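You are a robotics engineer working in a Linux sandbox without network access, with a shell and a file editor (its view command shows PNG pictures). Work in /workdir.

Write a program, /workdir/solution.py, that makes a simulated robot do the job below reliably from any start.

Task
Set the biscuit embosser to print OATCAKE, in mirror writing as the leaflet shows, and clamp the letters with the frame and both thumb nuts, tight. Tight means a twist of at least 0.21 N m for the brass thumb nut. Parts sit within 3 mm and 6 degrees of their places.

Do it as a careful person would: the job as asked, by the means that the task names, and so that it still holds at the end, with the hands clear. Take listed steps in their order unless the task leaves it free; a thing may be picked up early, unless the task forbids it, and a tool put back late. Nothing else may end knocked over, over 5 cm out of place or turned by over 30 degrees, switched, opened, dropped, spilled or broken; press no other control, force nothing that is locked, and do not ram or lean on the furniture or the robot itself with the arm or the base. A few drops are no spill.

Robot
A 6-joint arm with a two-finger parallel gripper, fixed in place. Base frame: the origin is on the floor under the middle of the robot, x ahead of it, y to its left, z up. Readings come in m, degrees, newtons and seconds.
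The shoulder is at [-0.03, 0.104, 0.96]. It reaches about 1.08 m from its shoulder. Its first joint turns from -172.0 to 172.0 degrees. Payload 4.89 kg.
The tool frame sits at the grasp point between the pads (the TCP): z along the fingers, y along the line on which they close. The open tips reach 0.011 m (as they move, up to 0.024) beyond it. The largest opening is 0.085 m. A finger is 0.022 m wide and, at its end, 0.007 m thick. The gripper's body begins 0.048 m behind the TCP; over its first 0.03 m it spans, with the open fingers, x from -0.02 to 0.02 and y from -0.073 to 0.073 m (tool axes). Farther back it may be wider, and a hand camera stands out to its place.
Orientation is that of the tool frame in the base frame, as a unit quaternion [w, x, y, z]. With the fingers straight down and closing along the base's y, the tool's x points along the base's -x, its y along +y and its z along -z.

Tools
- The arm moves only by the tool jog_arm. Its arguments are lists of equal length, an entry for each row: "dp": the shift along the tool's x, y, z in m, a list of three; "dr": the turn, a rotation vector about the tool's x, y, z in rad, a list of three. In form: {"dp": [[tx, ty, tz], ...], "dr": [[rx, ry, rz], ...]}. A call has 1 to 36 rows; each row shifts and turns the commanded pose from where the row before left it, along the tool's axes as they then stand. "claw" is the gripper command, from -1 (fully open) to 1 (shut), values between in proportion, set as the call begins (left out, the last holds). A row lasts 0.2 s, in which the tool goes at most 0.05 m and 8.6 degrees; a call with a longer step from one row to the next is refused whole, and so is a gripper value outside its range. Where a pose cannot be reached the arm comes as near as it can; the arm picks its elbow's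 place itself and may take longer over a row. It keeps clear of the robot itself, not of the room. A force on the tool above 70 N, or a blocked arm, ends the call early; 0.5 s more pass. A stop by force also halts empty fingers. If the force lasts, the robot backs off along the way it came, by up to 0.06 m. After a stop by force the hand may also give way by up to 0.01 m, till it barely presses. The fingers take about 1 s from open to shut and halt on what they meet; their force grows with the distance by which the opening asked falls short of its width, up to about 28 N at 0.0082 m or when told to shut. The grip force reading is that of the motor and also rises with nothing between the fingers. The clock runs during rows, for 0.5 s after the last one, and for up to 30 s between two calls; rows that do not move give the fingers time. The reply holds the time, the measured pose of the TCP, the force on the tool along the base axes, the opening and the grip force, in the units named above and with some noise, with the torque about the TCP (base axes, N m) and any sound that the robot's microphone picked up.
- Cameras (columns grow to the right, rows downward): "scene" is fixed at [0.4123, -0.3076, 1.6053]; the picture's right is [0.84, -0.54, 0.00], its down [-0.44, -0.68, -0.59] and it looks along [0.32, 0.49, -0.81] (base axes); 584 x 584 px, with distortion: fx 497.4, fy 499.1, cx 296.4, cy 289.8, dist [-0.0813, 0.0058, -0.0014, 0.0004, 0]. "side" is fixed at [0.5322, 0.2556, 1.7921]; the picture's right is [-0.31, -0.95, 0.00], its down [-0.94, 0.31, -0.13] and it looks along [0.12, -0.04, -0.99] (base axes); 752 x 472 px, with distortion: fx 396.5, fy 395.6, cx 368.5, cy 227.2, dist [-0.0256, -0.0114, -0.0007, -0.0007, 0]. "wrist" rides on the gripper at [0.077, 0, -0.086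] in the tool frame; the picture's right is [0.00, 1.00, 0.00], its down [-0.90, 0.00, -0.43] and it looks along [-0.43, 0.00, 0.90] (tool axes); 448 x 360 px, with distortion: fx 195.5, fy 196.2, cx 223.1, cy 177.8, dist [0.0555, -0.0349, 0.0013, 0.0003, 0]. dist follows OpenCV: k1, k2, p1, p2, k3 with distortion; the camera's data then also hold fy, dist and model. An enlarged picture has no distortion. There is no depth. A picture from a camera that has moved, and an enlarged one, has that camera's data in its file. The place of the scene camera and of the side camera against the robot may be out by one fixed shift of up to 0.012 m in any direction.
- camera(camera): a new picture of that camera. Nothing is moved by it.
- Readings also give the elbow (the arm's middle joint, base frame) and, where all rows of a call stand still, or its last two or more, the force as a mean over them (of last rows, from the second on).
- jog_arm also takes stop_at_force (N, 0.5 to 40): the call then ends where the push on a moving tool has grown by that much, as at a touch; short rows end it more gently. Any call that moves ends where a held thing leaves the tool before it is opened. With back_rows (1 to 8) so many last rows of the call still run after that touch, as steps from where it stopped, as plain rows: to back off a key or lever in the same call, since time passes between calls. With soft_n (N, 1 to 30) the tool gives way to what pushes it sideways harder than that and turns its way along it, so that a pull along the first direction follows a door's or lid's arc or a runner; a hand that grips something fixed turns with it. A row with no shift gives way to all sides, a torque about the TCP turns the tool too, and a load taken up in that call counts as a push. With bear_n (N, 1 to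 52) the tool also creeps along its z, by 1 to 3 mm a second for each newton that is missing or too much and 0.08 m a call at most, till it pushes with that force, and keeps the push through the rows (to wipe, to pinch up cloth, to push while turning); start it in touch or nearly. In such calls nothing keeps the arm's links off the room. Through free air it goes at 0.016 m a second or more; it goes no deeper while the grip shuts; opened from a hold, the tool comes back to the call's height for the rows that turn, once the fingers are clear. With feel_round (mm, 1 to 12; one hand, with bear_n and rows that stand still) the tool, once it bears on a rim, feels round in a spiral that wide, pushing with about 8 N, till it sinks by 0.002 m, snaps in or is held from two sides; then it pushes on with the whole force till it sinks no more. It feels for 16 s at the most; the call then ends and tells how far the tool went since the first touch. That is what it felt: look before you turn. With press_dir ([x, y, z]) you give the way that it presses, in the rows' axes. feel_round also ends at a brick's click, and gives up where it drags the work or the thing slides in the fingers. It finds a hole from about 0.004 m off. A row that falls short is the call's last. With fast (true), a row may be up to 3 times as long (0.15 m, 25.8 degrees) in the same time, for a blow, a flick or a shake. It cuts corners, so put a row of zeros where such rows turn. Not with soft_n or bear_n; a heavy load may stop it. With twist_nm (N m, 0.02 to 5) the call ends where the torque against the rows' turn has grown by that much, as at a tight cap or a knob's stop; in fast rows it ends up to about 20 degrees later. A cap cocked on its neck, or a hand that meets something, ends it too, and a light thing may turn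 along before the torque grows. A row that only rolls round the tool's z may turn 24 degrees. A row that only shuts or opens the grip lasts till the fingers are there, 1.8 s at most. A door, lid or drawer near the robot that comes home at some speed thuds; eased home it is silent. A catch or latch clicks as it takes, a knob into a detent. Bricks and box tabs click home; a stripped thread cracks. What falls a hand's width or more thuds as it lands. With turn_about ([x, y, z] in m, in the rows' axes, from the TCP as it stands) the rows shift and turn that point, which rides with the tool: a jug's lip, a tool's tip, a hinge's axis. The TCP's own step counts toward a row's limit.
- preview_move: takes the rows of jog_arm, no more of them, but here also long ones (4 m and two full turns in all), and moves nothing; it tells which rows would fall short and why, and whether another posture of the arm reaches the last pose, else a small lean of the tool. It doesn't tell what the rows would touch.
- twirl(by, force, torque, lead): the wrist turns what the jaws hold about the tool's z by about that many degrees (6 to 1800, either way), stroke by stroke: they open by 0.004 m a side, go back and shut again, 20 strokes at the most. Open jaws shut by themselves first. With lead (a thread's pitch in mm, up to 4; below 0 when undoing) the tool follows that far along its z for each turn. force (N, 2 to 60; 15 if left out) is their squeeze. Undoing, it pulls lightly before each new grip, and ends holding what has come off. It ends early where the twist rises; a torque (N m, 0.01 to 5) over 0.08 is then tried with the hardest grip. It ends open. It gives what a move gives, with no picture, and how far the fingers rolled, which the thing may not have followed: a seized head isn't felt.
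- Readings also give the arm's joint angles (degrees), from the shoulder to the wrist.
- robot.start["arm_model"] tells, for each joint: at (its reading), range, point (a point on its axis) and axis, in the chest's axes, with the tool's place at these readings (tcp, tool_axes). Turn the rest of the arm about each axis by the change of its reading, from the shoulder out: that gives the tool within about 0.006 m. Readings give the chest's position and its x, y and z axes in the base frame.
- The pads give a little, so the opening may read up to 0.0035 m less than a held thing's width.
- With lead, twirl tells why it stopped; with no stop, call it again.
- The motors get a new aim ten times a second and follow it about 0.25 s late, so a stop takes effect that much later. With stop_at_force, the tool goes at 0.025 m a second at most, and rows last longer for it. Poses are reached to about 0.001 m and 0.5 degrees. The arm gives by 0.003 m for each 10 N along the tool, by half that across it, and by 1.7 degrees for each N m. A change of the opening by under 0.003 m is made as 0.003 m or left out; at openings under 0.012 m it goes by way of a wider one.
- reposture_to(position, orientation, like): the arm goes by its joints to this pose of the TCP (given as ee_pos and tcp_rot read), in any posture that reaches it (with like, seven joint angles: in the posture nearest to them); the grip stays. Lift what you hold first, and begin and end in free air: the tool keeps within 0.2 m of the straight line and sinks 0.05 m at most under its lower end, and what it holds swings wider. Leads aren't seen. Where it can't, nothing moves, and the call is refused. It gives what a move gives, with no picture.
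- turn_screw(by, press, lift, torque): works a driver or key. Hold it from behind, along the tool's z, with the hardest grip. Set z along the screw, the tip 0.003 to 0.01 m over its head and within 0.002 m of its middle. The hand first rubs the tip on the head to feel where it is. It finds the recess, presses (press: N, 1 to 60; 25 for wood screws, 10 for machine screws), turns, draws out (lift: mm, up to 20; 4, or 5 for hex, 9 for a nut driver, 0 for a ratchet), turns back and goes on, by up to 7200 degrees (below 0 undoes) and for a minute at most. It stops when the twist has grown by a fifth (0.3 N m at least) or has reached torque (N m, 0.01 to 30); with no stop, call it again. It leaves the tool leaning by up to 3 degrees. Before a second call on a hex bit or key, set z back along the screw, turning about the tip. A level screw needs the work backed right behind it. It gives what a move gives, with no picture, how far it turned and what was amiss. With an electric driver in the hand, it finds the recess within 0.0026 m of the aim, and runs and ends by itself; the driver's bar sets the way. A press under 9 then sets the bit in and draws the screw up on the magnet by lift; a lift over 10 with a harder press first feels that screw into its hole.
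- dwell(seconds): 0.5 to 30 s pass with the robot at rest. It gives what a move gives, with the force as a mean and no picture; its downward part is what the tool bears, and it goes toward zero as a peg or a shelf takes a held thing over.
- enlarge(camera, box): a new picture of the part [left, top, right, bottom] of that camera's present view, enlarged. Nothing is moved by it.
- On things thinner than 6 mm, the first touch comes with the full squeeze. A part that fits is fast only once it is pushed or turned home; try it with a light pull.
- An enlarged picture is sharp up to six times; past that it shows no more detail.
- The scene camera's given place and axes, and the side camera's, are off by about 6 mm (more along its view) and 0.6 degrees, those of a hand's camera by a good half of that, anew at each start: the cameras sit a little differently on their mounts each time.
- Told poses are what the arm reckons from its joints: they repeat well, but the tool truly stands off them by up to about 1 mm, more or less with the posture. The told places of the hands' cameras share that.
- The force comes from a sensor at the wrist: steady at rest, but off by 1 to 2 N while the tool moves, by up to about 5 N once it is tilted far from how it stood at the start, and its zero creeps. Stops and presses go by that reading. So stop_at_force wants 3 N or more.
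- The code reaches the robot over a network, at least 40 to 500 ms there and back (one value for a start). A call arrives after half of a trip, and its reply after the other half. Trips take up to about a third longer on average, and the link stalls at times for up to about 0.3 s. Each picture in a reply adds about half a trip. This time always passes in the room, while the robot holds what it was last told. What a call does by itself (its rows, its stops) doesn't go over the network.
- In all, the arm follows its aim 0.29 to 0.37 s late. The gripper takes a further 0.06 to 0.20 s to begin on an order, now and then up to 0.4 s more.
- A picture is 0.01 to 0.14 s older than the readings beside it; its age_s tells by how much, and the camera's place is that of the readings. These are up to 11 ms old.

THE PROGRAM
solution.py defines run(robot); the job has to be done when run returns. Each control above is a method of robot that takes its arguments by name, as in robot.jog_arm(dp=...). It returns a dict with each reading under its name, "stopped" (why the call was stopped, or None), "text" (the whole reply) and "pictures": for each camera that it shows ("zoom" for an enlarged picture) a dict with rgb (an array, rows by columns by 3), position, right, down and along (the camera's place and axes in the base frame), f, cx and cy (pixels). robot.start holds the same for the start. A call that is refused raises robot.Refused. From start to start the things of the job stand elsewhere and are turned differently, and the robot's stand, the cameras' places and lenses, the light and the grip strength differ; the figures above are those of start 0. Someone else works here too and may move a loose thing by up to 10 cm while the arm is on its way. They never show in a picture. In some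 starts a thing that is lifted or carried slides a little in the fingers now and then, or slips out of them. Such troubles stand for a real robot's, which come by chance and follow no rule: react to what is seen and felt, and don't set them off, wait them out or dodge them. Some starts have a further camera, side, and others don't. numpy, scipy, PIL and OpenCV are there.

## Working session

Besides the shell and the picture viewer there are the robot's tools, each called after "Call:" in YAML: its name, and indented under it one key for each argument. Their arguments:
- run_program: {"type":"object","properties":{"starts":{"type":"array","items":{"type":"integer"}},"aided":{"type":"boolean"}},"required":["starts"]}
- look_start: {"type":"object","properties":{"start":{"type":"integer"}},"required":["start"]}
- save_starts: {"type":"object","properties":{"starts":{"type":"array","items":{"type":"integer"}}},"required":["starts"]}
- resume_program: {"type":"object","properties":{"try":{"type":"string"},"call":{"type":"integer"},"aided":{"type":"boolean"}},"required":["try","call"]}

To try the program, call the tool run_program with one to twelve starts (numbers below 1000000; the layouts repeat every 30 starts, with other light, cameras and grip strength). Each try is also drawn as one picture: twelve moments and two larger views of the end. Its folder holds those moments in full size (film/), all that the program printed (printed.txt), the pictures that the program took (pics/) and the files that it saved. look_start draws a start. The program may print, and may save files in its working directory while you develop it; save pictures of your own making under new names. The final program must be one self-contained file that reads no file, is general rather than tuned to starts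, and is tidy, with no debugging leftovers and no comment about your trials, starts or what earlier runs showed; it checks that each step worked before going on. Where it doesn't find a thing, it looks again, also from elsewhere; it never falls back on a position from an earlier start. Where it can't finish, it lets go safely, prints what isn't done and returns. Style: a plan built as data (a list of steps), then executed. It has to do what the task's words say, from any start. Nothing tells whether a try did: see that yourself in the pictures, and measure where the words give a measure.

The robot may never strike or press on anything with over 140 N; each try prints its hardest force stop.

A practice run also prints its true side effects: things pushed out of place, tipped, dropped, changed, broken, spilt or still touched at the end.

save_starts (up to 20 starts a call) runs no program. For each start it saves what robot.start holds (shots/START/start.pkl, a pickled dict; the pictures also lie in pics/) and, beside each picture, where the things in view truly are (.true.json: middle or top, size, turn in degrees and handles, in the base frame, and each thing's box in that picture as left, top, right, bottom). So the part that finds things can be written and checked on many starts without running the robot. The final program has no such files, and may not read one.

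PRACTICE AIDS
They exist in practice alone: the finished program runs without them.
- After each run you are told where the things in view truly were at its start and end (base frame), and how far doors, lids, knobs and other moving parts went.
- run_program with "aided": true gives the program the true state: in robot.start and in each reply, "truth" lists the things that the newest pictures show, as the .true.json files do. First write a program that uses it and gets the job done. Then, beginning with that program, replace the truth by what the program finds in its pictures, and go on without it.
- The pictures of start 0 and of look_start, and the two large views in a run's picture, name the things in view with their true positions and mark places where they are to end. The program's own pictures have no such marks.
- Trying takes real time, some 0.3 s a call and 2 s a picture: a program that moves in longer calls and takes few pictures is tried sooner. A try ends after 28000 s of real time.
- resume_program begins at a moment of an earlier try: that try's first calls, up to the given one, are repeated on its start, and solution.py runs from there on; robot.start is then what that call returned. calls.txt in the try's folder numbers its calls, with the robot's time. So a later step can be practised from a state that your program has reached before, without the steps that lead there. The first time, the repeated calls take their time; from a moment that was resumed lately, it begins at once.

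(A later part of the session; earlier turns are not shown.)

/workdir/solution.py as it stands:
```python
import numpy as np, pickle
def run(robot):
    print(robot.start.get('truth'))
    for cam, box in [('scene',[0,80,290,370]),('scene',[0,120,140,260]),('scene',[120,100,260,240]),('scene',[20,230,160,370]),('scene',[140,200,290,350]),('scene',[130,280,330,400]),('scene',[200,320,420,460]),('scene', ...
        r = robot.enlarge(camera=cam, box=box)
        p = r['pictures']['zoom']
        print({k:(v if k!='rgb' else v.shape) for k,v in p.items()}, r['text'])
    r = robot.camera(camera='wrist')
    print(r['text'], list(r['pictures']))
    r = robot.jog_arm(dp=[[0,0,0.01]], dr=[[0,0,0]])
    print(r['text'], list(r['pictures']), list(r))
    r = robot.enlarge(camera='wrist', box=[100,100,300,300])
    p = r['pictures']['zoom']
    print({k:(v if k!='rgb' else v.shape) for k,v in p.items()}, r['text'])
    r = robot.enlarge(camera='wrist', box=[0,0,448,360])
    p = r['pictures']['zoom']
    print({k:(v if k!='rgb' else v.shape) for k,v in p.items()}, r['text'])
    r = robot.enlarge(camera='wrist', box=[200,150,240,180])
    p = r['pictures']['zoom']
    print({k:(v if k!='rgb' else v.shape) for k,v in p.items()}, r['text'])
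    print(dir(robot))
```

View /workdir/dev/a.png

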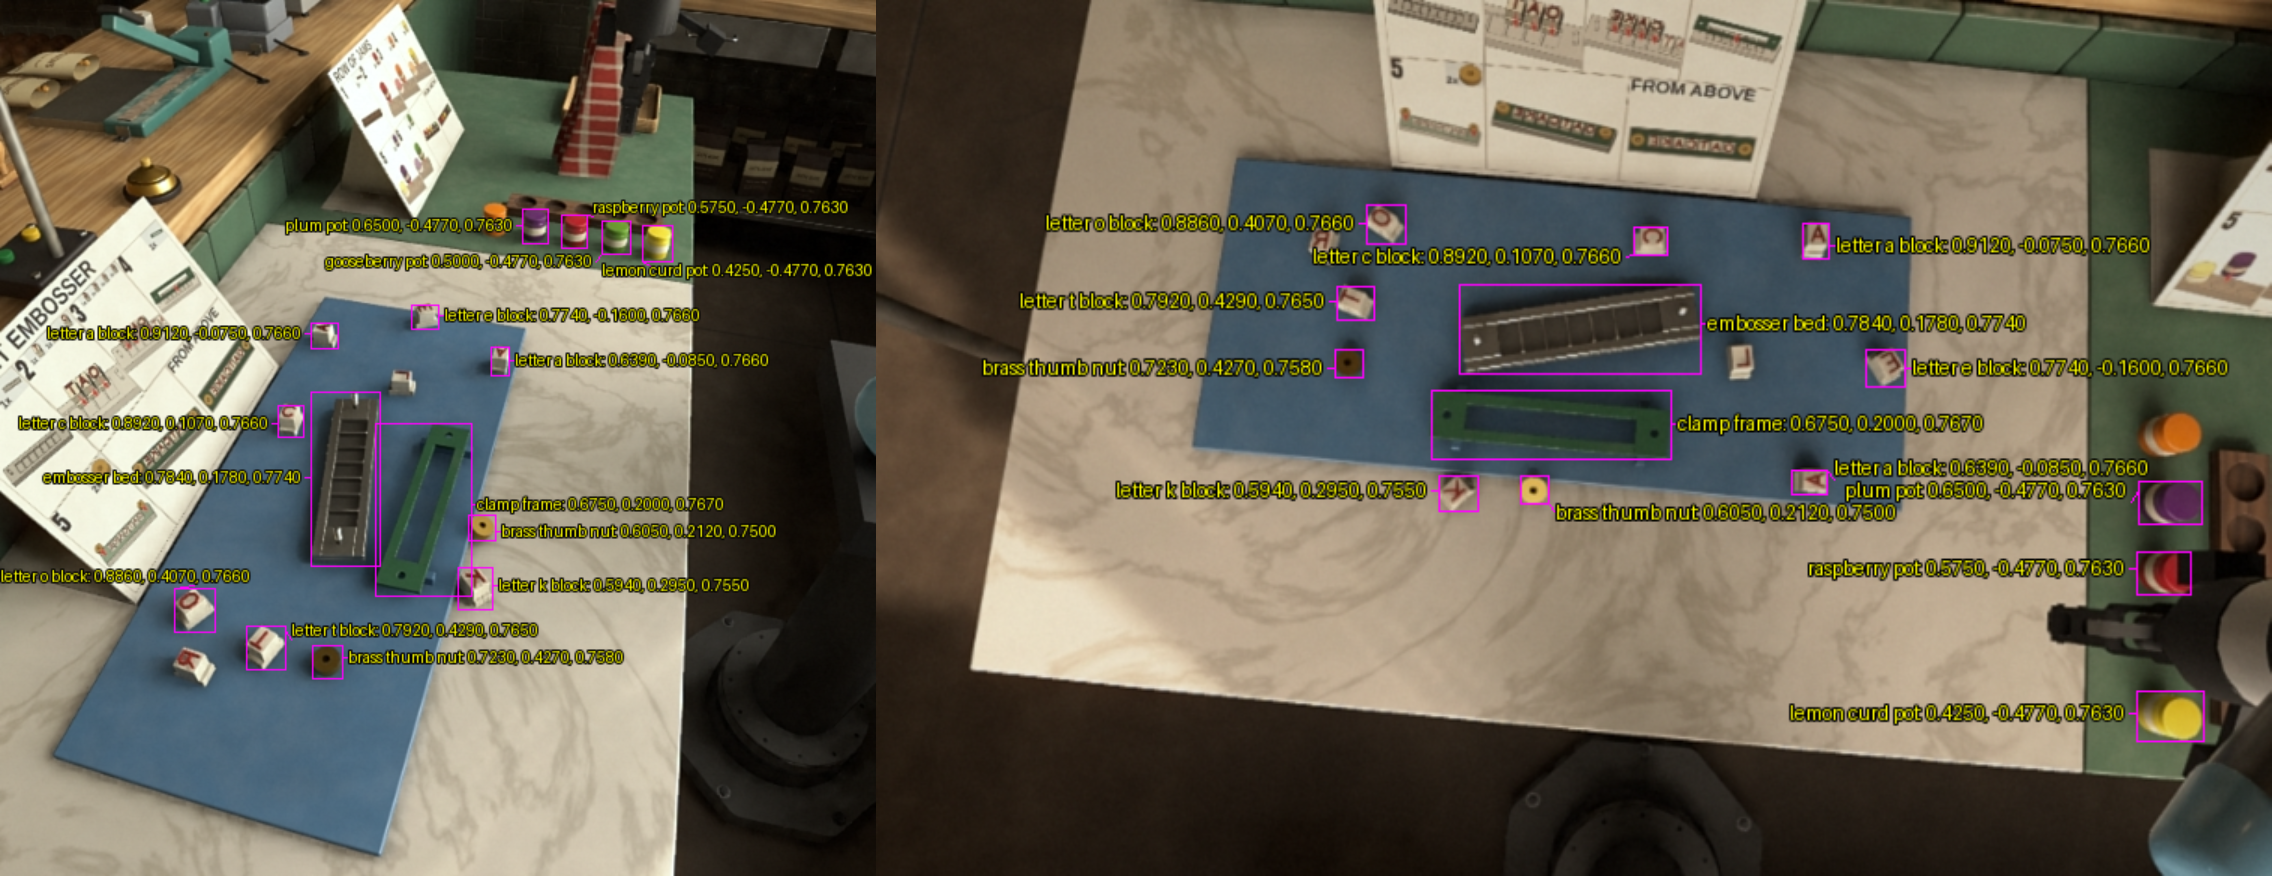

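```bash
cd /workdir && cat > dev/base.py <<'EOF'
import numpy as np, pickle, cv2
from scipy.spatial.transform import Rotation as Rot

def rv(v): return Rot.from_rotvec(np.asarray(v, float)).as_matrix()
def down(yaw, tilt=0.0):
    R = rv([0, 0, np.radians(yaw)]) @ np.diag([-1., 1, -1])
    return R @ rv([0, np.radians(tilt), 0])
CAM_P = np.array([0.077, 0, -0.086])
_s = 0.4307; _c = 0.9025
CAM_R = np.array([[0, 1, 0], [-_c, 0, -_s], [-_s, 0, _c]]).T

class Arm:
    def __init__(s, robot):
        s.r = robot; s.take(robot.start); s.log = []
    def take(s, r):
        s.last = r
        if 'ee_pos' in r:
            s.p = np.array(r['ee_pos']); q = r['tcp_rot']
            s.R = Rot.from_quat([q[1], q[2], q[3], q[0]]).as_matrix()
        return r
    def go(s, p, R=None, step=0.04, **kw):
        R = s.R if R is None else R
        p = np.asarray(p, float)
        w = Rot.from_matrix(s.R.T @ R).as_rotvec()
        n = int(max(1, np.ceil(np.linalg.norm(p - s.p) / step), np.ceil(np.degrees(np.linalg.norm(w)) / 8)))
        dp, dr = [], []; Rc = s.R
        for i in range(n):
            dp.append((Rc.T @ (p - s.p) / n).tolist()); dr.append((w / n).tolist()); Rc = Rc @ rv(w / n)
        r = s.take(s.r.jog_arm(dp=dp, dr=dr, **kw))
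        print('go', np.round(p, 4), 'err mm', np.round((s.p - p) * 1e3, 1), 'deg', np.round(np.degrees(Rot.from_matrix(R.T @ s.R).as_rotvec()), 2), r['stopped'], r['joint angles'], r['wrist_force'], r['gripper_width'])
        return r
    def zoom(s, P, size, tag=''):
        c = s.p + s.R @ CAM_P; d = (s.R @ CAM_R).T @ (np.asarray(P) - c)
        u = 223.1 + 195.5 * d[0] / d[2]; v = 177.8 + 196.2 * d[1] / d[2]
        h = 195.5 * size / d[2] / 2
        r = s.r.enlarge(camera='wrist', box=[int(u - h * 1.25), int(v - h), int(u + h * 1.25), int(v + h)])
        pic = r['pictures']['zoom']; pic['tag'] = tag; pic['p'] = s.p.copy(); pic['R'] = s.R.copy()
        s.log.append(pic); return pic
    def view(s, P, yaw, tilt, dist, off=0.0):
        R = down(yaw, tilt); Rc = R @ CAM_R
        ray = Rc @ np.array([0, -np.sin(np.radians(off)), np.cos(np.radians(off))])
        c = np.asarray(P) - ray * dist
        return s.go(c - R @ CAM_P, R)
EOF
cat dev/base.py > solution.py; cat >> solution.py <<'EOF'
def run(robot):
    a = Arm(robot)
    T = {}
    for t in robot.start['truth']:
        T.setdefault(t['name'].replace('letter ','').replace(' block',''), []).append(np.array(t['centre']))
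    T['r'] = [np.array([0.905, 0.42, 0.766])]
    a.go([0.7, 0.15, 0.95], down(0))
    robot.camera(camera='wrist')
    # bed and frame
    for name in ['embosser bed', 'clamp frame']:
        c = T[name][0].copy(); c[2] = 0.77
        for yaw in (0,):
            for dy in (-0.1, 0, 0.1):
                P = c + [0, dy, 0]
                a.view(P, yaw, 0, 0.17, 10 if name[0]=='e' else 20); a.zoom(P, 0.075, name)
    for n in ['a','c','l','t','k','o','r','e']:
        P = T[n][0] + [0,0,0.005]
        a.go(a.p + [0,0,0.05]); a.view(P, 0, -10, 0.17, 10); a.zoom(P, 0.06, n)
    P = T['brass thumb nut'][1]
    a.view(P, 0, 0, 0.16, 20); a.zoom(P, 0.055, 'nut')
    a.view(P, 0, -30, 0.17, 0); a.zoom(P, 0.055, 'nut')
    P = T['t'][0]
    a.go(a.p + [0,0,0.08])
    for yaw in (11, 101, -79):
        a.view(P, yaw, 0, 0.17, 20); a.zoom(P, 0.06, 't')
        a.view(P, yaw, -30, 0.2, 0); a.zoom(P, 0.06, 't')
        a.go(a.p + [0,0,0.05], down(0))
    c = T['embosser bed'][0].copy(); c[2] = 0.77
    for dy in (-0.1, 0.1):
        P = c + [0, dy, 0]
        for yaw, tilt in ((0,-30), (90,0), (-90,0), (-np.sign(dy)*90, -30)):
            a.go(a.p + [0,0,0.03], down(0))
            a.view(P, yaw, tilt, 0.2, 0); a.zoom(P, 0.08, 'bed')
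    pickle.dump(a.log, open('log.pkl', 'wb'))
EOF
```

```text
(no output)
```

Call:
run_program:
  starts: [8]
  aided: true

```text
start 8: the program ran to its end; ended at 118 s after 82 calls; force stops 0; side effects: none; picture: runs/005_start8/film.png
truly, at the start (base frame, m): embosser bed middle [0.865, 0.15, 0.774], turned -90.0 degrees; letter o block middle [0.939, 0.36, 0.766], turned 123.0 degrees; letter a block middle [0.989, -0.133, 0.766], turned 23.0 degrees; letter t block middle [0.797, 0.376, 0.765], turned 101.0 degrees; letter c block middle [0.952, 0.037, 0.766], turned -115.0 degrees; letter a block middle [0.639, 0.138, 0.751], turned -22.0 degrees; letter k block middle [0.67, 0.334, 0.765], turned -138.0 degrees; letter e block middle [0.858, -0.18, 0.766], turned -12.0 degrees; clamp frame middle [0.725, 0.15, 0.767], turned -90.0 degrees; brass thumb nut middle [0.654, 0.247, 0.75], turned 96.0 degrees; brass thumb nut middle [0.685, -0.165, 0.758], turned -132.0 degrees; letter l block middle [0.815, -0.05, 0.766], turned -81.0 degrees; blue prep board middle [0.835, 0.15, 0.752], turned -90.0 degrees
truly, at the end (base frame, m): embosser bed middle [0.865, 0.15, 0.774], turned -90.0 degrees; letter o block middle [0.939, 0.36, 0.766], turned 123.0 degrees; letter a block middle [0.989, -0.133, 0.766], turned 23.0 degrees; letter t block middle [0.797, 0.376, 0.765], turned 101.0 degrees; letter c block middle [0.952, 0.037, 0.766], turned -115.0 degrees; letter a block middle [0.639, 0.138, 0.751], turned -22.0 degrees; letter k block middle [0.67, 0.334, 0.765], turned -138.0 degrees; letter e block middle [0.858, -0.18, 0.766], turned -12.0 degrees; clamp frame middle [0.725, 0.15, 0.767], turned -90.0 degrees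; brass thumb nut middle [0.654, 0.247, 0.75], turned 96.0 degrees; brass thumb nut middle [0.685, -0.165, 0.758], turned -132.0 degrees; letter r block middle [0.905, 0.42, 0.766], turned -94.0 degrees; blue prep board middle [0.835, 0.15, 0.752], turned -90.0 degrees; embosser leaflet middle [1.108, 0.15, 0.873], turned -90.0 degrees; letter l block middle [0.815, -0.05, 0.766], turned -81.0 degrees
truly, parts that move: counter bell button slides from 0 (shut) to 4 (open) mm: -0 at the start, -0 to -0 on the way, -0 at the end; next customer button slides from 0 (shut) to 4 (open) mm: -0 at the start, -0 to -0 on the way, -0 at the end
] [-0.6, -1.8, 0.2] 0.0851
go [0.7872 0.4299 0.8922] err mm [-0.1  0.7 -0.2] deg [-0.11  0.11  0.  ] None [21.5, 55.1, 0.0, 45.1, 100.1, 89.9, 21.5] [-0.1, -0.3, -0.2] 0.0851
go [0.7871 0.4306 0.922 ] err mm [0.2 0.  0. ] deg [-0.23  0.11  0.11] None [21.5, 54.3, 0.0, 42.2, 96.4, 89.8, 21.5] [0.1, -0.1, 0.5] 0.0851
go [0.8098 0.05   0.8473] err mm [-0.7 -1.7  3.2] deg [ 0.02 -0.02 -0.36] None [-7.8, 37.8, 0.0, 99.0, 166.5, 86.1, -7.1] [-0.7, 0.0, 0.1] 0.0851
go [0.8091 0.0483 0.8805] err mm [ 0.2  0.7 -0.5] deg [ 0.23 -0.11  0.46] None [-6.5, 41.2, 0.0, 72.6, 114.0, 90.2, -6.0] [0.2, -0.6, 0.1] 0.0851
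go [0.865  0.0409 0.8645] err mm [-0.5  0.4 -0.4] deg [-0.08  0.08 -0.08] None [-6.6, 49.8, 0.0, 59.3, 109.0, 90.1, -96.7] [0.2, -0.3, 0.2] 0.0851
go [0.8645 0.0413 0.8941] err mm [0.4 0.6 0.7] deg [0.11 0.11 0.11] None [-6.6, 48.3, 0.0, 57.3, 105.5, 90.1, -6.5] [0.2, 0.0, -0.4] 0.0851
go [0.865  0.0591 0.8645] err mm [ 0.2 -0.3 -0.2] deg [-0.    0.16 -0.08] None [-5.4, 49.9, 0.0, 59.0, 109.0, 89.9, 84.5] [0.1, 0.0, 0.4] 0.0851
go [0.8652 0.0588 0.8943] err mm [ 0.1 -0.1  0.1] deg [-0.23  0.11  0.23] None [-5.5, 48.6, 0.0, 56.9, 105.4, 89.8, -5.2] [-0.1, 0.0, -0.4] 0.0851
go [ 0.865  -0.0052  0.8473] err mm [ 0.4 -0.2  0.3] deg [-0.03  0.1  -0.41] None [-18.4, 53.1, 0.0, 57.9, 100.7, 61.7, -111.4] [0.9, 1.7, -0.2] 0.0851
go [ 0.8654 -0.0054  0.8776] err mm [-0.4 -0.4  0.3] deg [0.34 0.   0.  ] None [-9.9, 48.9, 0.0, 58.9, 107.9, 90.3, -9.9] [0.1, 0.2, 0.4] 0.0851
go [0.8098 0.25   0.8473] err mm [0.5 1.1 0.6] deg [ 0.06 -0.02  0.22] None [10.3, 42.7, 0.0, 89.8, 162.0, 95.2, 9.2] [-0.8, 0.0, -0.1] 0.0851
go [0.8103 0.2511 0.8779] err mm [ 0.1 -0.4  0. ] deg [-0.34  0.    0.  ] None [8.6, 46.8, 0.0, 62.8, 109.7, 89.7, 8.6] [-0.1, -0.2, -0.1] 0.0851
go [0.865  0.2409 0.8645] err mm [0.2 0.3 0.7] deg [ 0.    0.   -0.16] None [7.5, 55.3, 0.0, 48.7, 104.0, 90.0, -82.7] [-0.4, -0.1, 0.2] 0.0851
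go [0.8652 0.2412 0.8952] err mm [-0.1  0.1 -0.2] deg [ 0.23 -0.11  0.  ] None [7.6, 54.1, 0.0, 46.4, 100.6, 90.2, 7.6] [0.1, 0.2, -0.1] 0.0851
go [0.865  0.2591 0.8645] err mm [ 0.2 -0.   0.1] deg [ 0.08 -0.08  0.32] None [8.7, 56.4, 0.0, 46.6, 102.9, 90.0, 99.0] [0.0, -0.4, 0.2] 0.0851
go [0.8652 0.2591 0.8946] err mm [-0.1  0.   0.8] deg [ 0.   -0.23 -0.34] None [8.7, 55.0, 0.0, 44.8, 100.0, 90.0, 8.4] [-0.1, 0.3, -0.2] 0.0851
go [0.865  0.3052 0.8473] err mm [-0.1  0.5 -1. ] deg [ 0.23  0.08 -0.06] None [19.4, 75.6, 0.0, 13.1, 77.6, 118.0, 112.3] [-0.8, -1.0, 0.0] 0.0851
```

```bash
cd /workdir; ls runs/005_start8; cat > dev/sheet.py <<'EOF'
import sys, cv2, numpy as np
def sheet(ims, cols, path, size=None, labels=None):
    if size is None: size=(ims[0].shape[1], ims[0].shape[0])
    ims=[cv2.resize(i,size,interpolation=cv2.INTER_AREA if i.shape[1]>size[0] else cv2.INTER_CUBIC) for i in ims]
    if labels:
        for i,l in zip(ims,labels): cv2.putText(i,str(l),(4,16),0,0.55,(255,255,0),1,cv2.LINE_AA)
    while len(ims)%cols: ims.append(np.zeros_like(ims[0]))
    g=np.vstack([np.hstack(ims[i:i+cols]) for i in range(0,len(ims),cols)])
    cv2.imwrite(path,g[:,:,::-1])
EOF
cd dev; python3 -c "
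import pickle
from sheet import *
L=pickle.load(open('../runs/005_start8/log.pkl','rb'))
print(len(L),[(p['rgb'].shape[:2],p['f']) for p in L])
sheet([p['rgb'] for p in L[:16]],4,'a.png',(448,358),range(16))
sheet([p['rgb'] for p in L[16:]],4,'b.png',(448,358),range(16,40))
"
```

```text
calls.txt
film
film.png
log.pkl
pics
printed.txt
solution.py
30 [((358, 448), 799.9), ((358, 448), 799.2), ((358, 448), 799.9), ((358, 448), 765.1), ((358, 448), 771.7), ((358, 448), 765.8), ((358, 448), 997.7), ((358, 448), 1009.0), ((358, 448), 997.7), ((358, 448), 986.7), ((358, 448), 1009.0), ((358, 448), 1045.4), ((358, 448), 1010.1), ((358, 448), 997.7), ((358, 448), 977.0), ((358, 448), 1118.2), ((358, 448), 945.1), ((358, 448), 1201.0), ((358, 448), 956.2), ((358, 448), 1201.0), ((358, 448), 955.2), ((358, 448), 1202.6), ((358, 448), 903.8), ((358, 448), 896.8), ((358, 448), 896.8), ((358, 448), 896.8), ((358, 448), 892.6), ((358, 448), 896.8), ((358, 448), 903.8), ((358, 448), 891.5)]
```

View /workdir/dev/a.png

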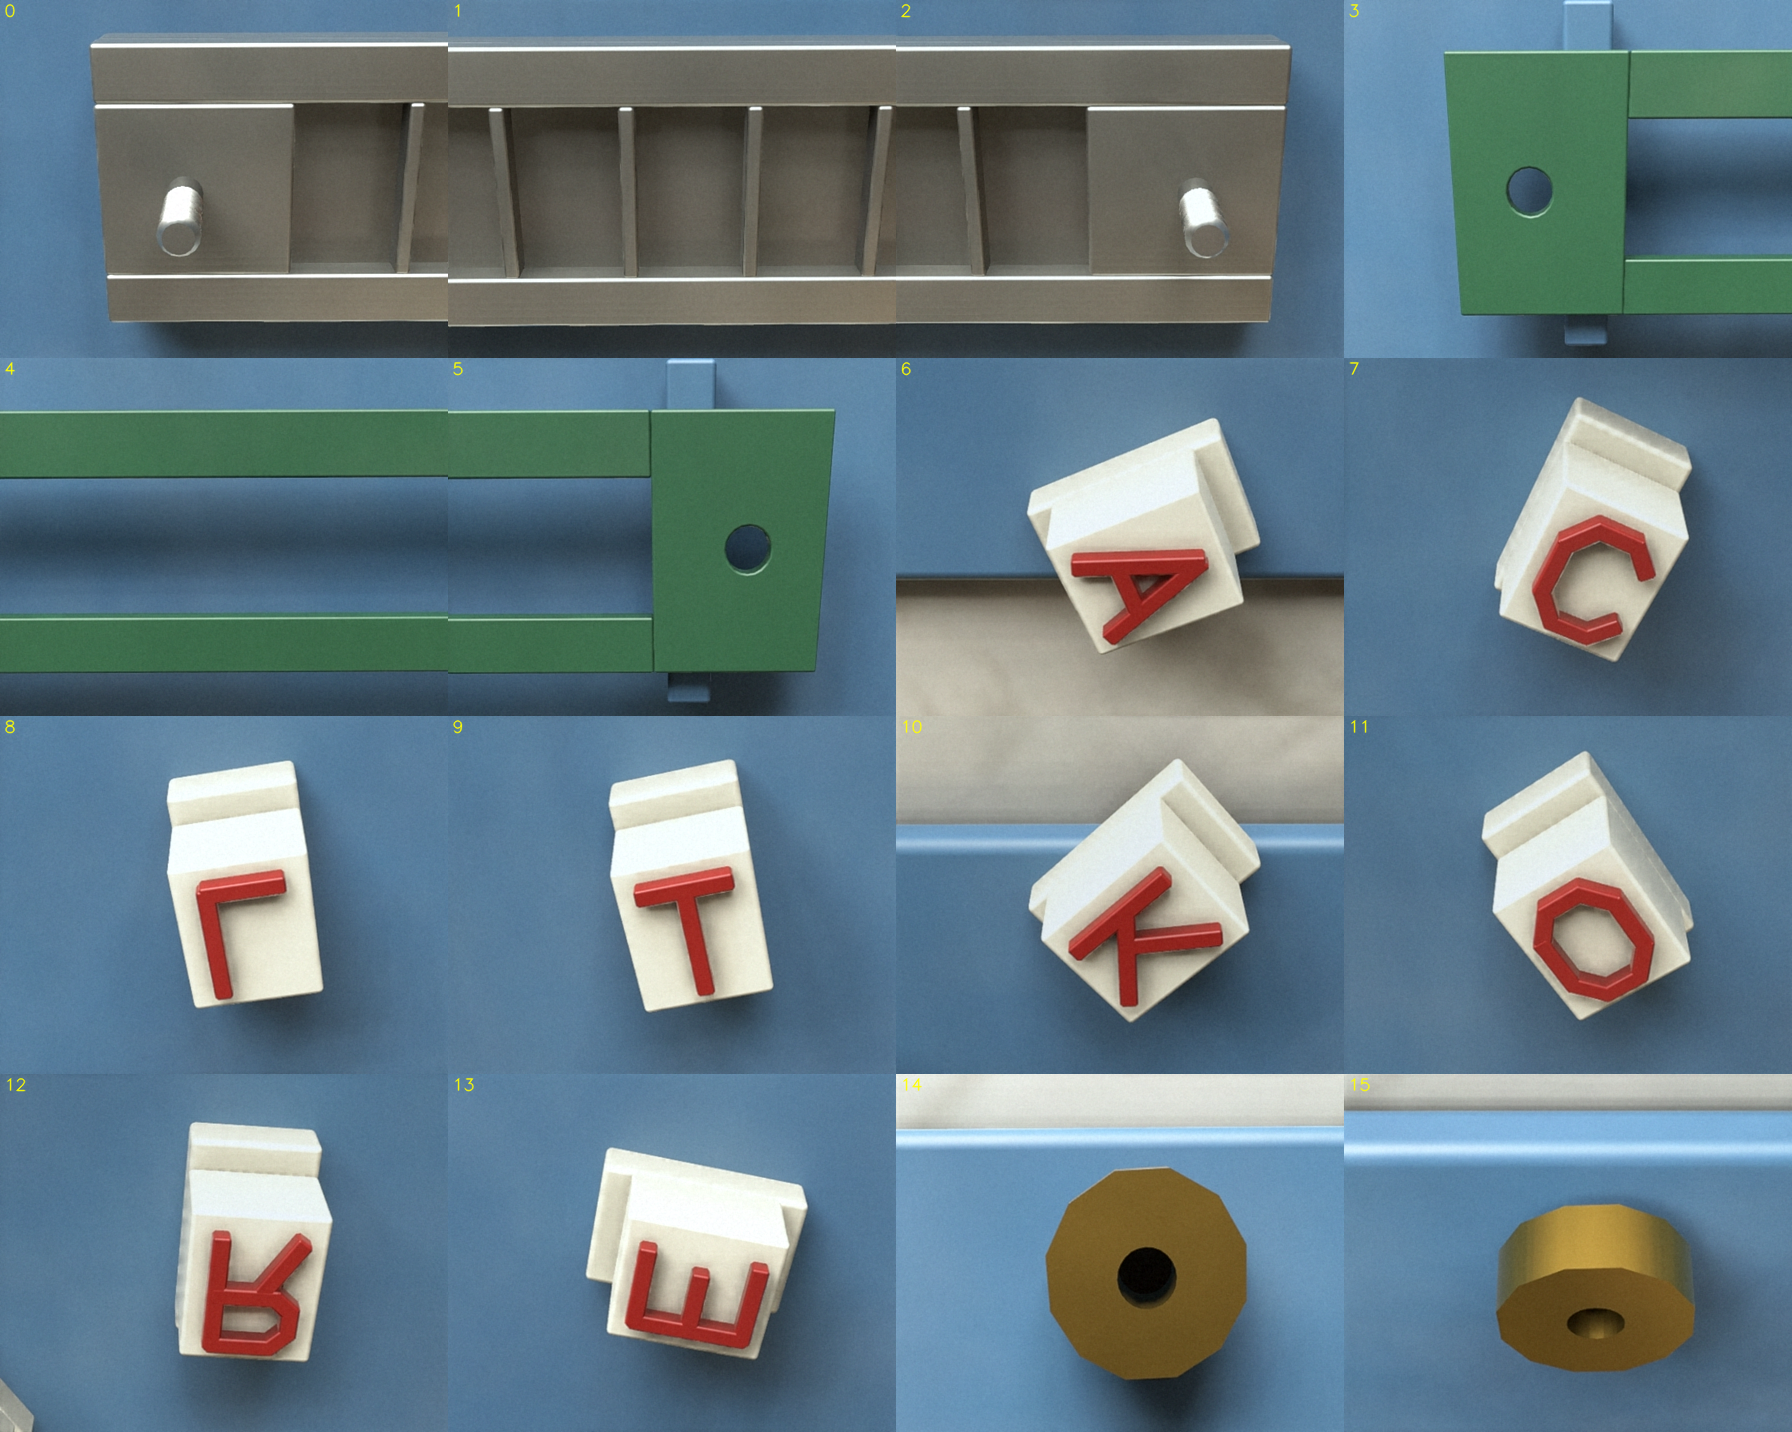

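View /workdir/dev/b.png

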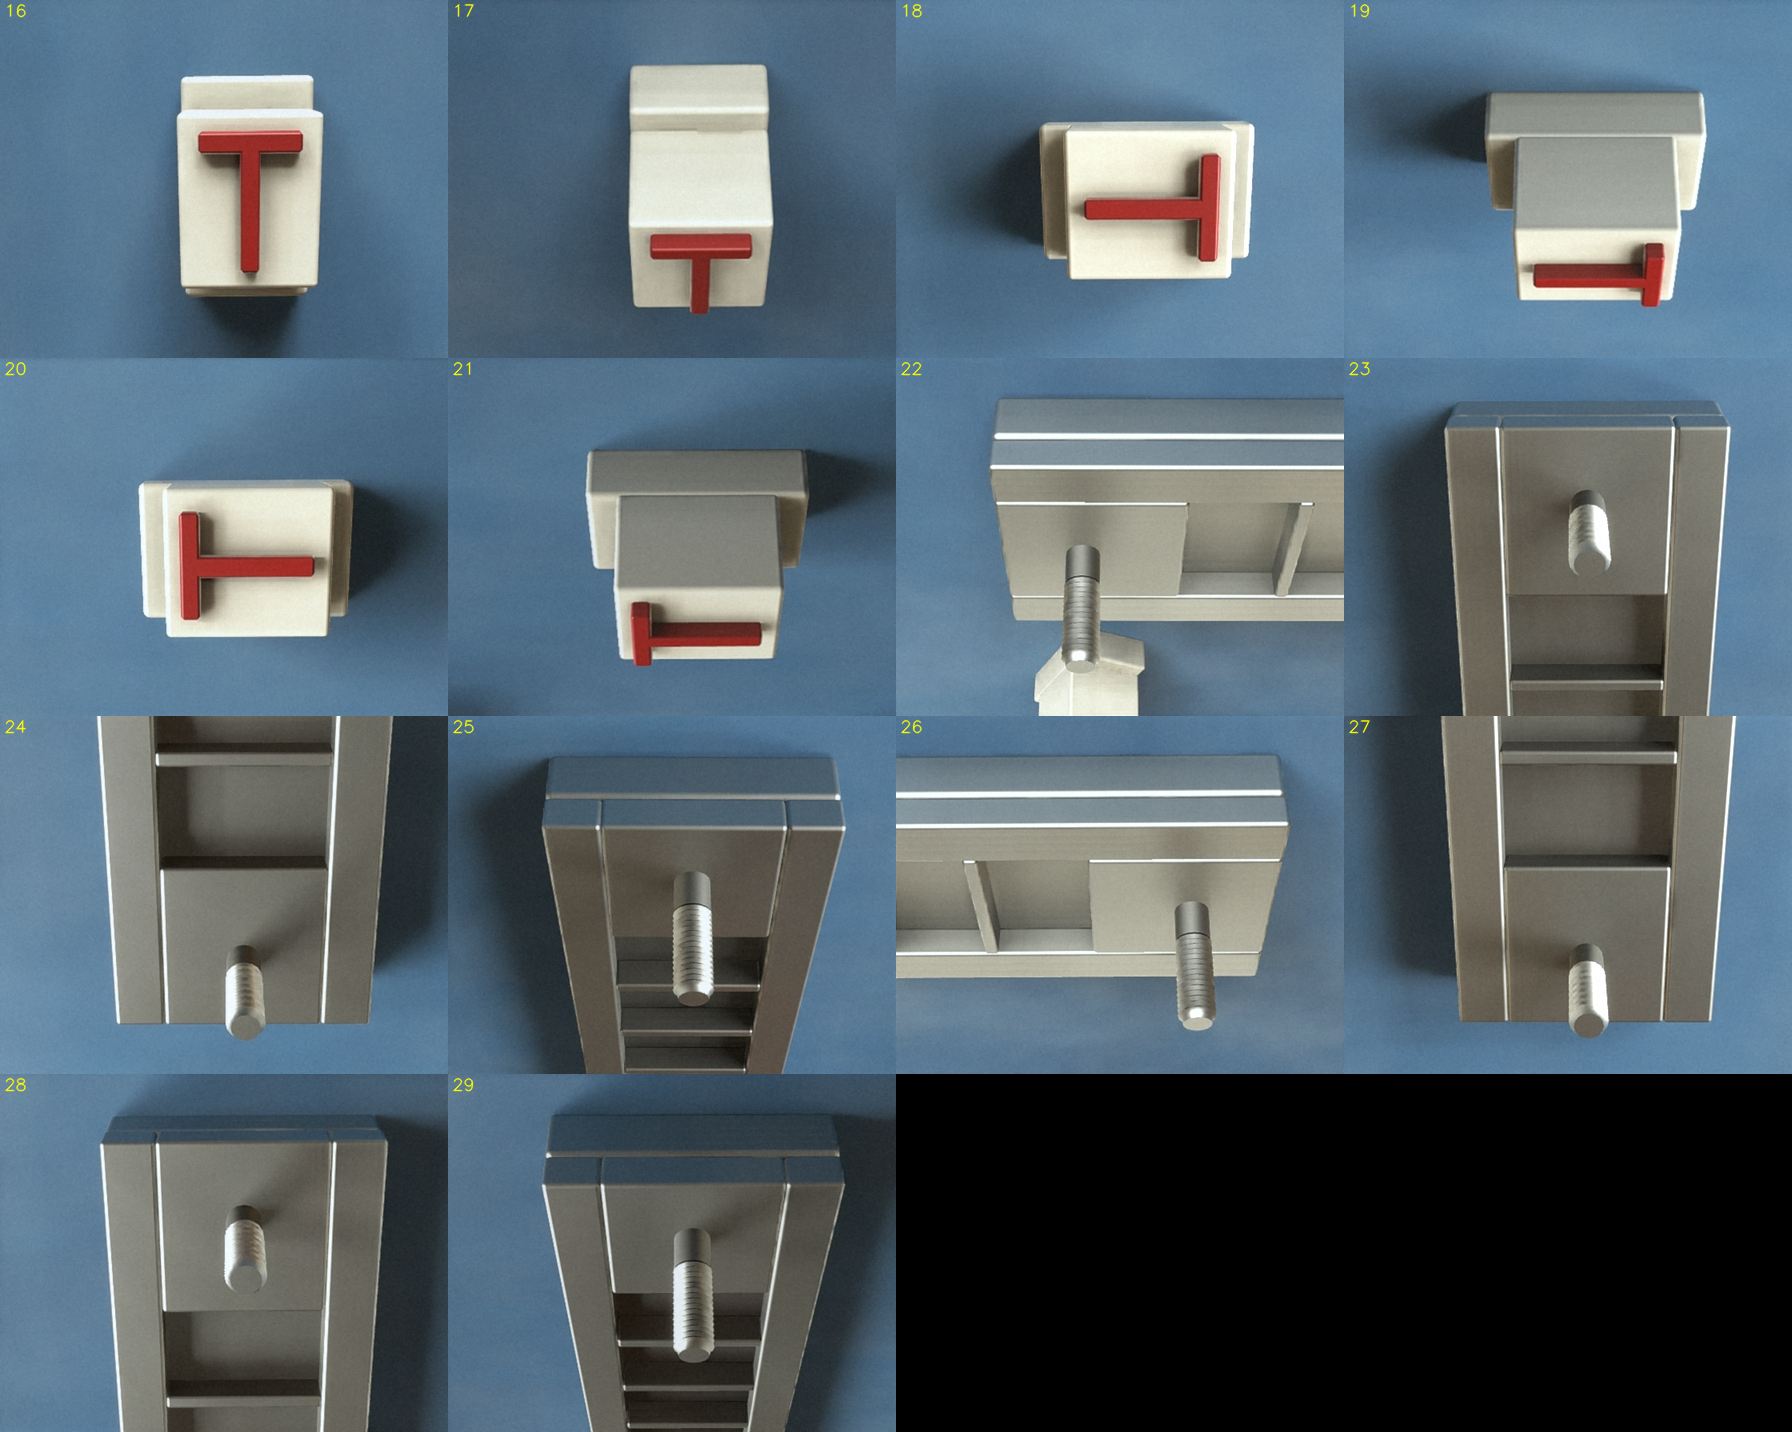

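```bash
cd /workdir/dev && cat > m1.py <<'EOF'
import pickle, numpy as np, cv2
from base import *
from sheet import sheet
from scipy.optimize import least_squares
L=pickle.load(open('../runs/005_start8/log.pkl','rb'))
for p in L[:8]+L[16:22]:
    Rc=np.array([p['right'],p['down'],p['along']]).T
    print(np.round(p['R'].T@(p['position']-p['p'])*1e3,2), np.round(np.degrees(Rot.from_matrix(CAM_R.T@p['R'].T@Rc).as_rotvec()),3), p['f'],p['cx'],p['cy'],p['age_s'])
def red(p):
    a=p['rgb'].astype(float); return (a[...,0]-0.5*(a[...,1]+a[...,2]))/(a.sum(2)/3+20)
def cam(p,c):
    Rc=np.array([p['right'],p['down'],p['along']]).T
    return p['position']+Rc@c[:3], Rc@rv(c[3:])
def proj(p,c,X):
    o,R=cam(p,c); d=(X-o)@R
    return np.stack([p['cx']+p['f']*d[...,0]/d[...,2],p['cy']+p['f']*d[...,1]/d[...,2]],-1)
# calibrate on centroid of red T
cs=[]
for p in L[16:22]+[L[9]]:
    m=red(p)>0.5; y,x=np.nonzero(m); cs.append([x.mean(),y.mean()])
def res(x):
    return np.concatenate([proj(p,x[:6],x[6:9])-c for p,c in zip(L[16:22]+[L[9]],cs)]+[x[:3]/0.003,x[3:6]/0.006])
r=least_squares(res,np.r_[np.zeros(6),0.797,0.376,0.78],x_scale=0.001); print(r.x,np.round(r.fun,1))
cal=r.x[:6]
def rect(p,c,yaw,z,h=0.02,n=600):
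    g=(np.arange(n)-(n-1)/2)*2*h/n
    X,Y=np.meshgrid(g,-g); R=rv([0,0,np.radians(yaw)])
    P=np.stack([X,Y,0*X],-1)@R.T+[c[0],c[1],z]
    uv=proj(p,cal,P).astype(np.float32)
    return cv2.remap(p['rgb'],uv[...,0],uv[...,1],cv2.INTER_CUBIC)
tr=dict(a=(6,.989,-.133,23),c=(7,.952,.037,-115),l=(8,.815,-.05,-81),t=(9,.797,.376,101),k=(10,.67,.334,-138),o=(11,.939,.36,123),r=(12,.905,.42,-94),e=(13,.858,-.18,-12))
ims=[]
for k,(i,x,y,yaw) in tr.items():
    im=rect(L[i],(x,y),yaw,0.781,0.016,480)
    for g in range(0,480,30):
        im[g,::3]=0; im[::3,g]=0
    im[240]=0; im[:,240]=0
    ims.append(im)
sheet(ims,4,'a.png',labels=list(tr))
EOF
python3 m1.py
```

```text
[ 76.74   0.7  -85.09] [-0.122  0.09  -0.067] 799.9 224.3 317.9 0.027
[ 76.59   1.21 -85.96] [ 0.052 -0.072 -0.096] 799.2 228.5 328.0 0.042
[ 76.7    0.83 -85.71] [-0.013  0.148 -0.096] 799.9 224.3 319.9 0.022
[ 76.56   0.87 -85.51] [-0.017  0.043 -0.068] 765.1 226.4 459.7 0.034
[ 76.72   0.97 -85.64] [-0.116  0.034 -0.06 ] 771.7 228.3 454.6 0.048
[ 76.63   0.48 -85.55] [-0.011  0.124 -0.1  ] 765.8 222.4 460.0 0.018
[ 76.96   0.99 -85.27] [-0.007  0.03  -0.048] 997.7 234.4 360.2 0.04
[ 77.16   0.93 -85.31] [-0.023  0.136 -0.017] 1009.0 226.9 359.7 0.041
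[ 76.28   0.93 -85.28] [-0.035  0.079 -0.135] 945.1 217.3 533.5 0.034
[ 76.98   0.32 -85.61] [-0.023  0.118 -0.085] 1201.0 227.5 184.2 0.047
[ 76.03  -0.12 -85.61] [ 0.001 -0.128 -0.133] 956.2 229.4 520.9 0.049
[ 76.52  -0.38 -85.04] [ 0.027  0.021 -0.132] 1201.0 221.5 184.2 0.018
[ 77.65   0.11 -85.58] [-0.008  0.09  -0.144] 955.2 219.6 530.1 0.028
[ 7.793e+01  2.000e-02 -8.588e+01] [0.031 0.138 0.014] 1202.6 233.8 184.2 0.042
[-2.89569188e-03  2.62801479e-04 -2.71088024e-03  1.22516524e-02
 -5.09135699e-03  2.53588480e-03  7.93973842e-01  3.76191681e-01
  7.79659292e-01] [-1.5  2.6  0.5  4.  -2.8 -2.5  7.  -3.   3.2 -2.7 -8.4 -2.7  2.   4.4
 -1.   0.1 -0.9  2.  -0.8  0.4]
```

View /workdir/dev/a.png

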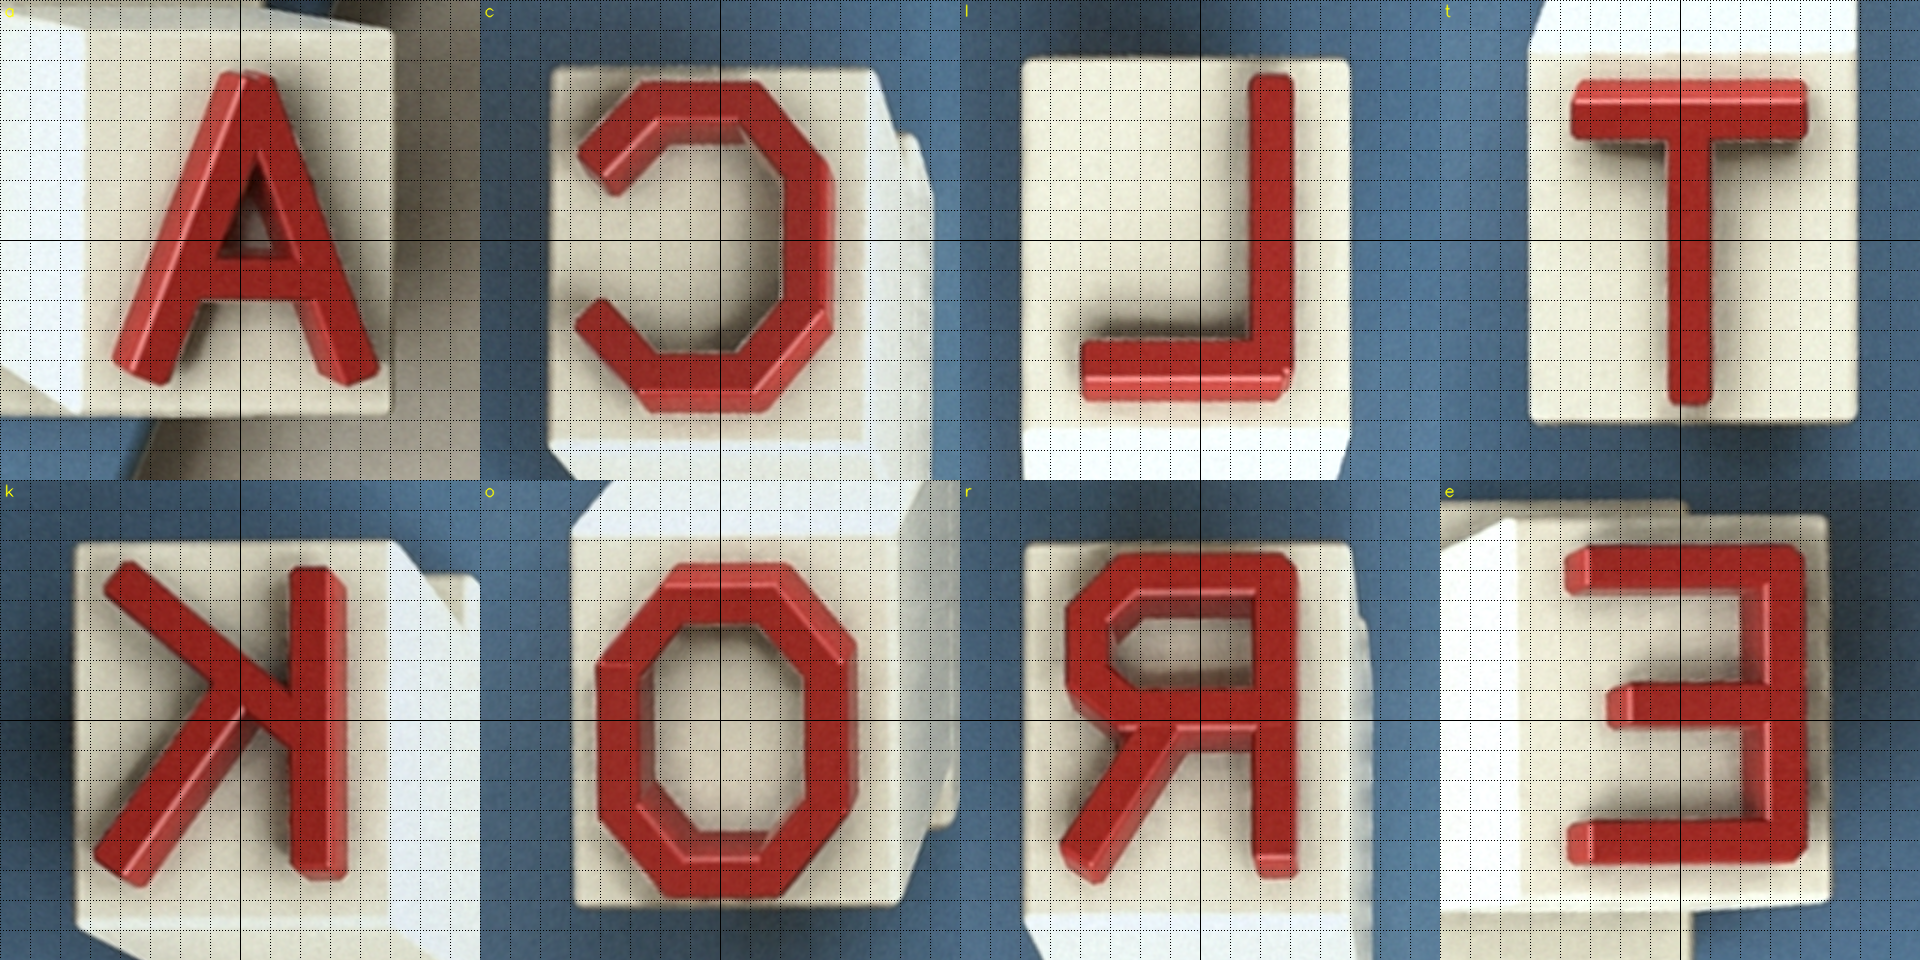

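```bash
cd /workdir && cat dev/base.py > solution.py; cat >> solution.py <<'EOF'
def run(robot):
    a = Arm(robot)
    Z=[0,0,0]
    def show(tag, r):
        a.take(r); print(tag, r['t'], r['ee_pos'], r['tcp_rot'], r['wrist_force'], r['ft_torque'], r['gripper_width'], r['gripper_force'], r['stopped'])
    a.go([0.8, 0.15, 0.9], down(0))
    for i in range(4): show('dwell', robot.dwell(seconds=0.5))
    for i in range(2): show('zero', robot.jog_arm(dp=[Z], dr=[Z]))
    for i in range(6): show('0.3mm', robot.jog_arm(dp=[[0.0003,0,0]], dr=[Z]))
    show('dwell', robot.dwell(seconds=0.5))
    for k in (0,1,2,3,5):
        for sgn in (1,-1):
            show('100mm+%d'%k, robot.jog_arm(dp=[[0,0.05*sgn,0]]*2+[Z]*k, dr=[Z]*(2+k)))
            show('dwell', robot.dwell(seconds=0.5))
            show('dwell', robot.dwell(seconds=1))
    for i in range(4):
        show('roll', robot.jog_arm(dp=[Z]*4+[Z]*2, dr=[[0,0,(1 if i<2 else -1)*np.pi/8]]*4+[Z]*2))
        show('dwell', robot.dwell(seconds=1))
    for c in (-1,-0.5,-0.2,0,0.1,0.2,0.3,0.4,0.6,0.8,1,0.3,0):
        show('claw %g'%c, robot.jog_arm(dp=[Z], dr=[Z], claw=c))
        show('dwell', robot.dwell(seconds=0.5))
        if c in (-1,0,0.4,1):
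            r=robot.enlarge(camera='wrist', box=[73,120,373,360]); p=r['pictures']['zoom']; p['p']=a.p; p['R']=a.R; p['w']=a.last['gripper_width']; a.log.append(p)
            sc=robot.start['pictures']['scene']; d=np.array([sc['right'],sc['down'],sc['along']])@(a.p+[0,0,0.05]-sc['position'])
            u=sc['cx']+sc['f']*d[0]/d[2]; v=sc['cy']+sc['f']*d[1]/d[2]
            r=robot.enlarge(camera='scene', box=[u-90,v-90,u+90,v+90]); p=r['pictures']['zoom']; p['p']=a.p; p['R']=a.R; p['w']=a.last['gripper_width']; a.log.append(p)
    # side and front views of the hand
    for yaw in (-41.5,48.5):
        R=down(yaw)
        a.go([0.75,0.2,0.95], R); show('dwell', robot.dwell(seconds=1))
        for c in (-1,0.2):
            show('claw', robot.jog_arm(dp=[Z], dr=[Z], claw=c)); show('dwell', robot.dwell(seconds=1))
            sc=robot.start['pictures']['scene']; d=np.array([sc['right'],sc['down'],sc['along']])@(a.p+[0,0,0.07]-sc['position'])
            u=sc['cx']+sc['f']*d[0]/d[2]; v=sc['cy']+sc['f']*d[1]/d[2]
            r=robot.enlarge(camera='scene', box=[u-115,v-115,u+115,v+115]); p=r['pictures']['zoom']; p['p']=a.p; p['R']=a.R; p['w']=a.last['gripper_width']; a.log.append(p)
    r=robot.preview_move(dp=[(a.R.T@[0.3,0,-0.15]).tolist()], dr=[Z]); print(r)
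    pickle.dump(a.log, open('log.pkl', 'wb'))
EOF
```

```text
(no output)
```

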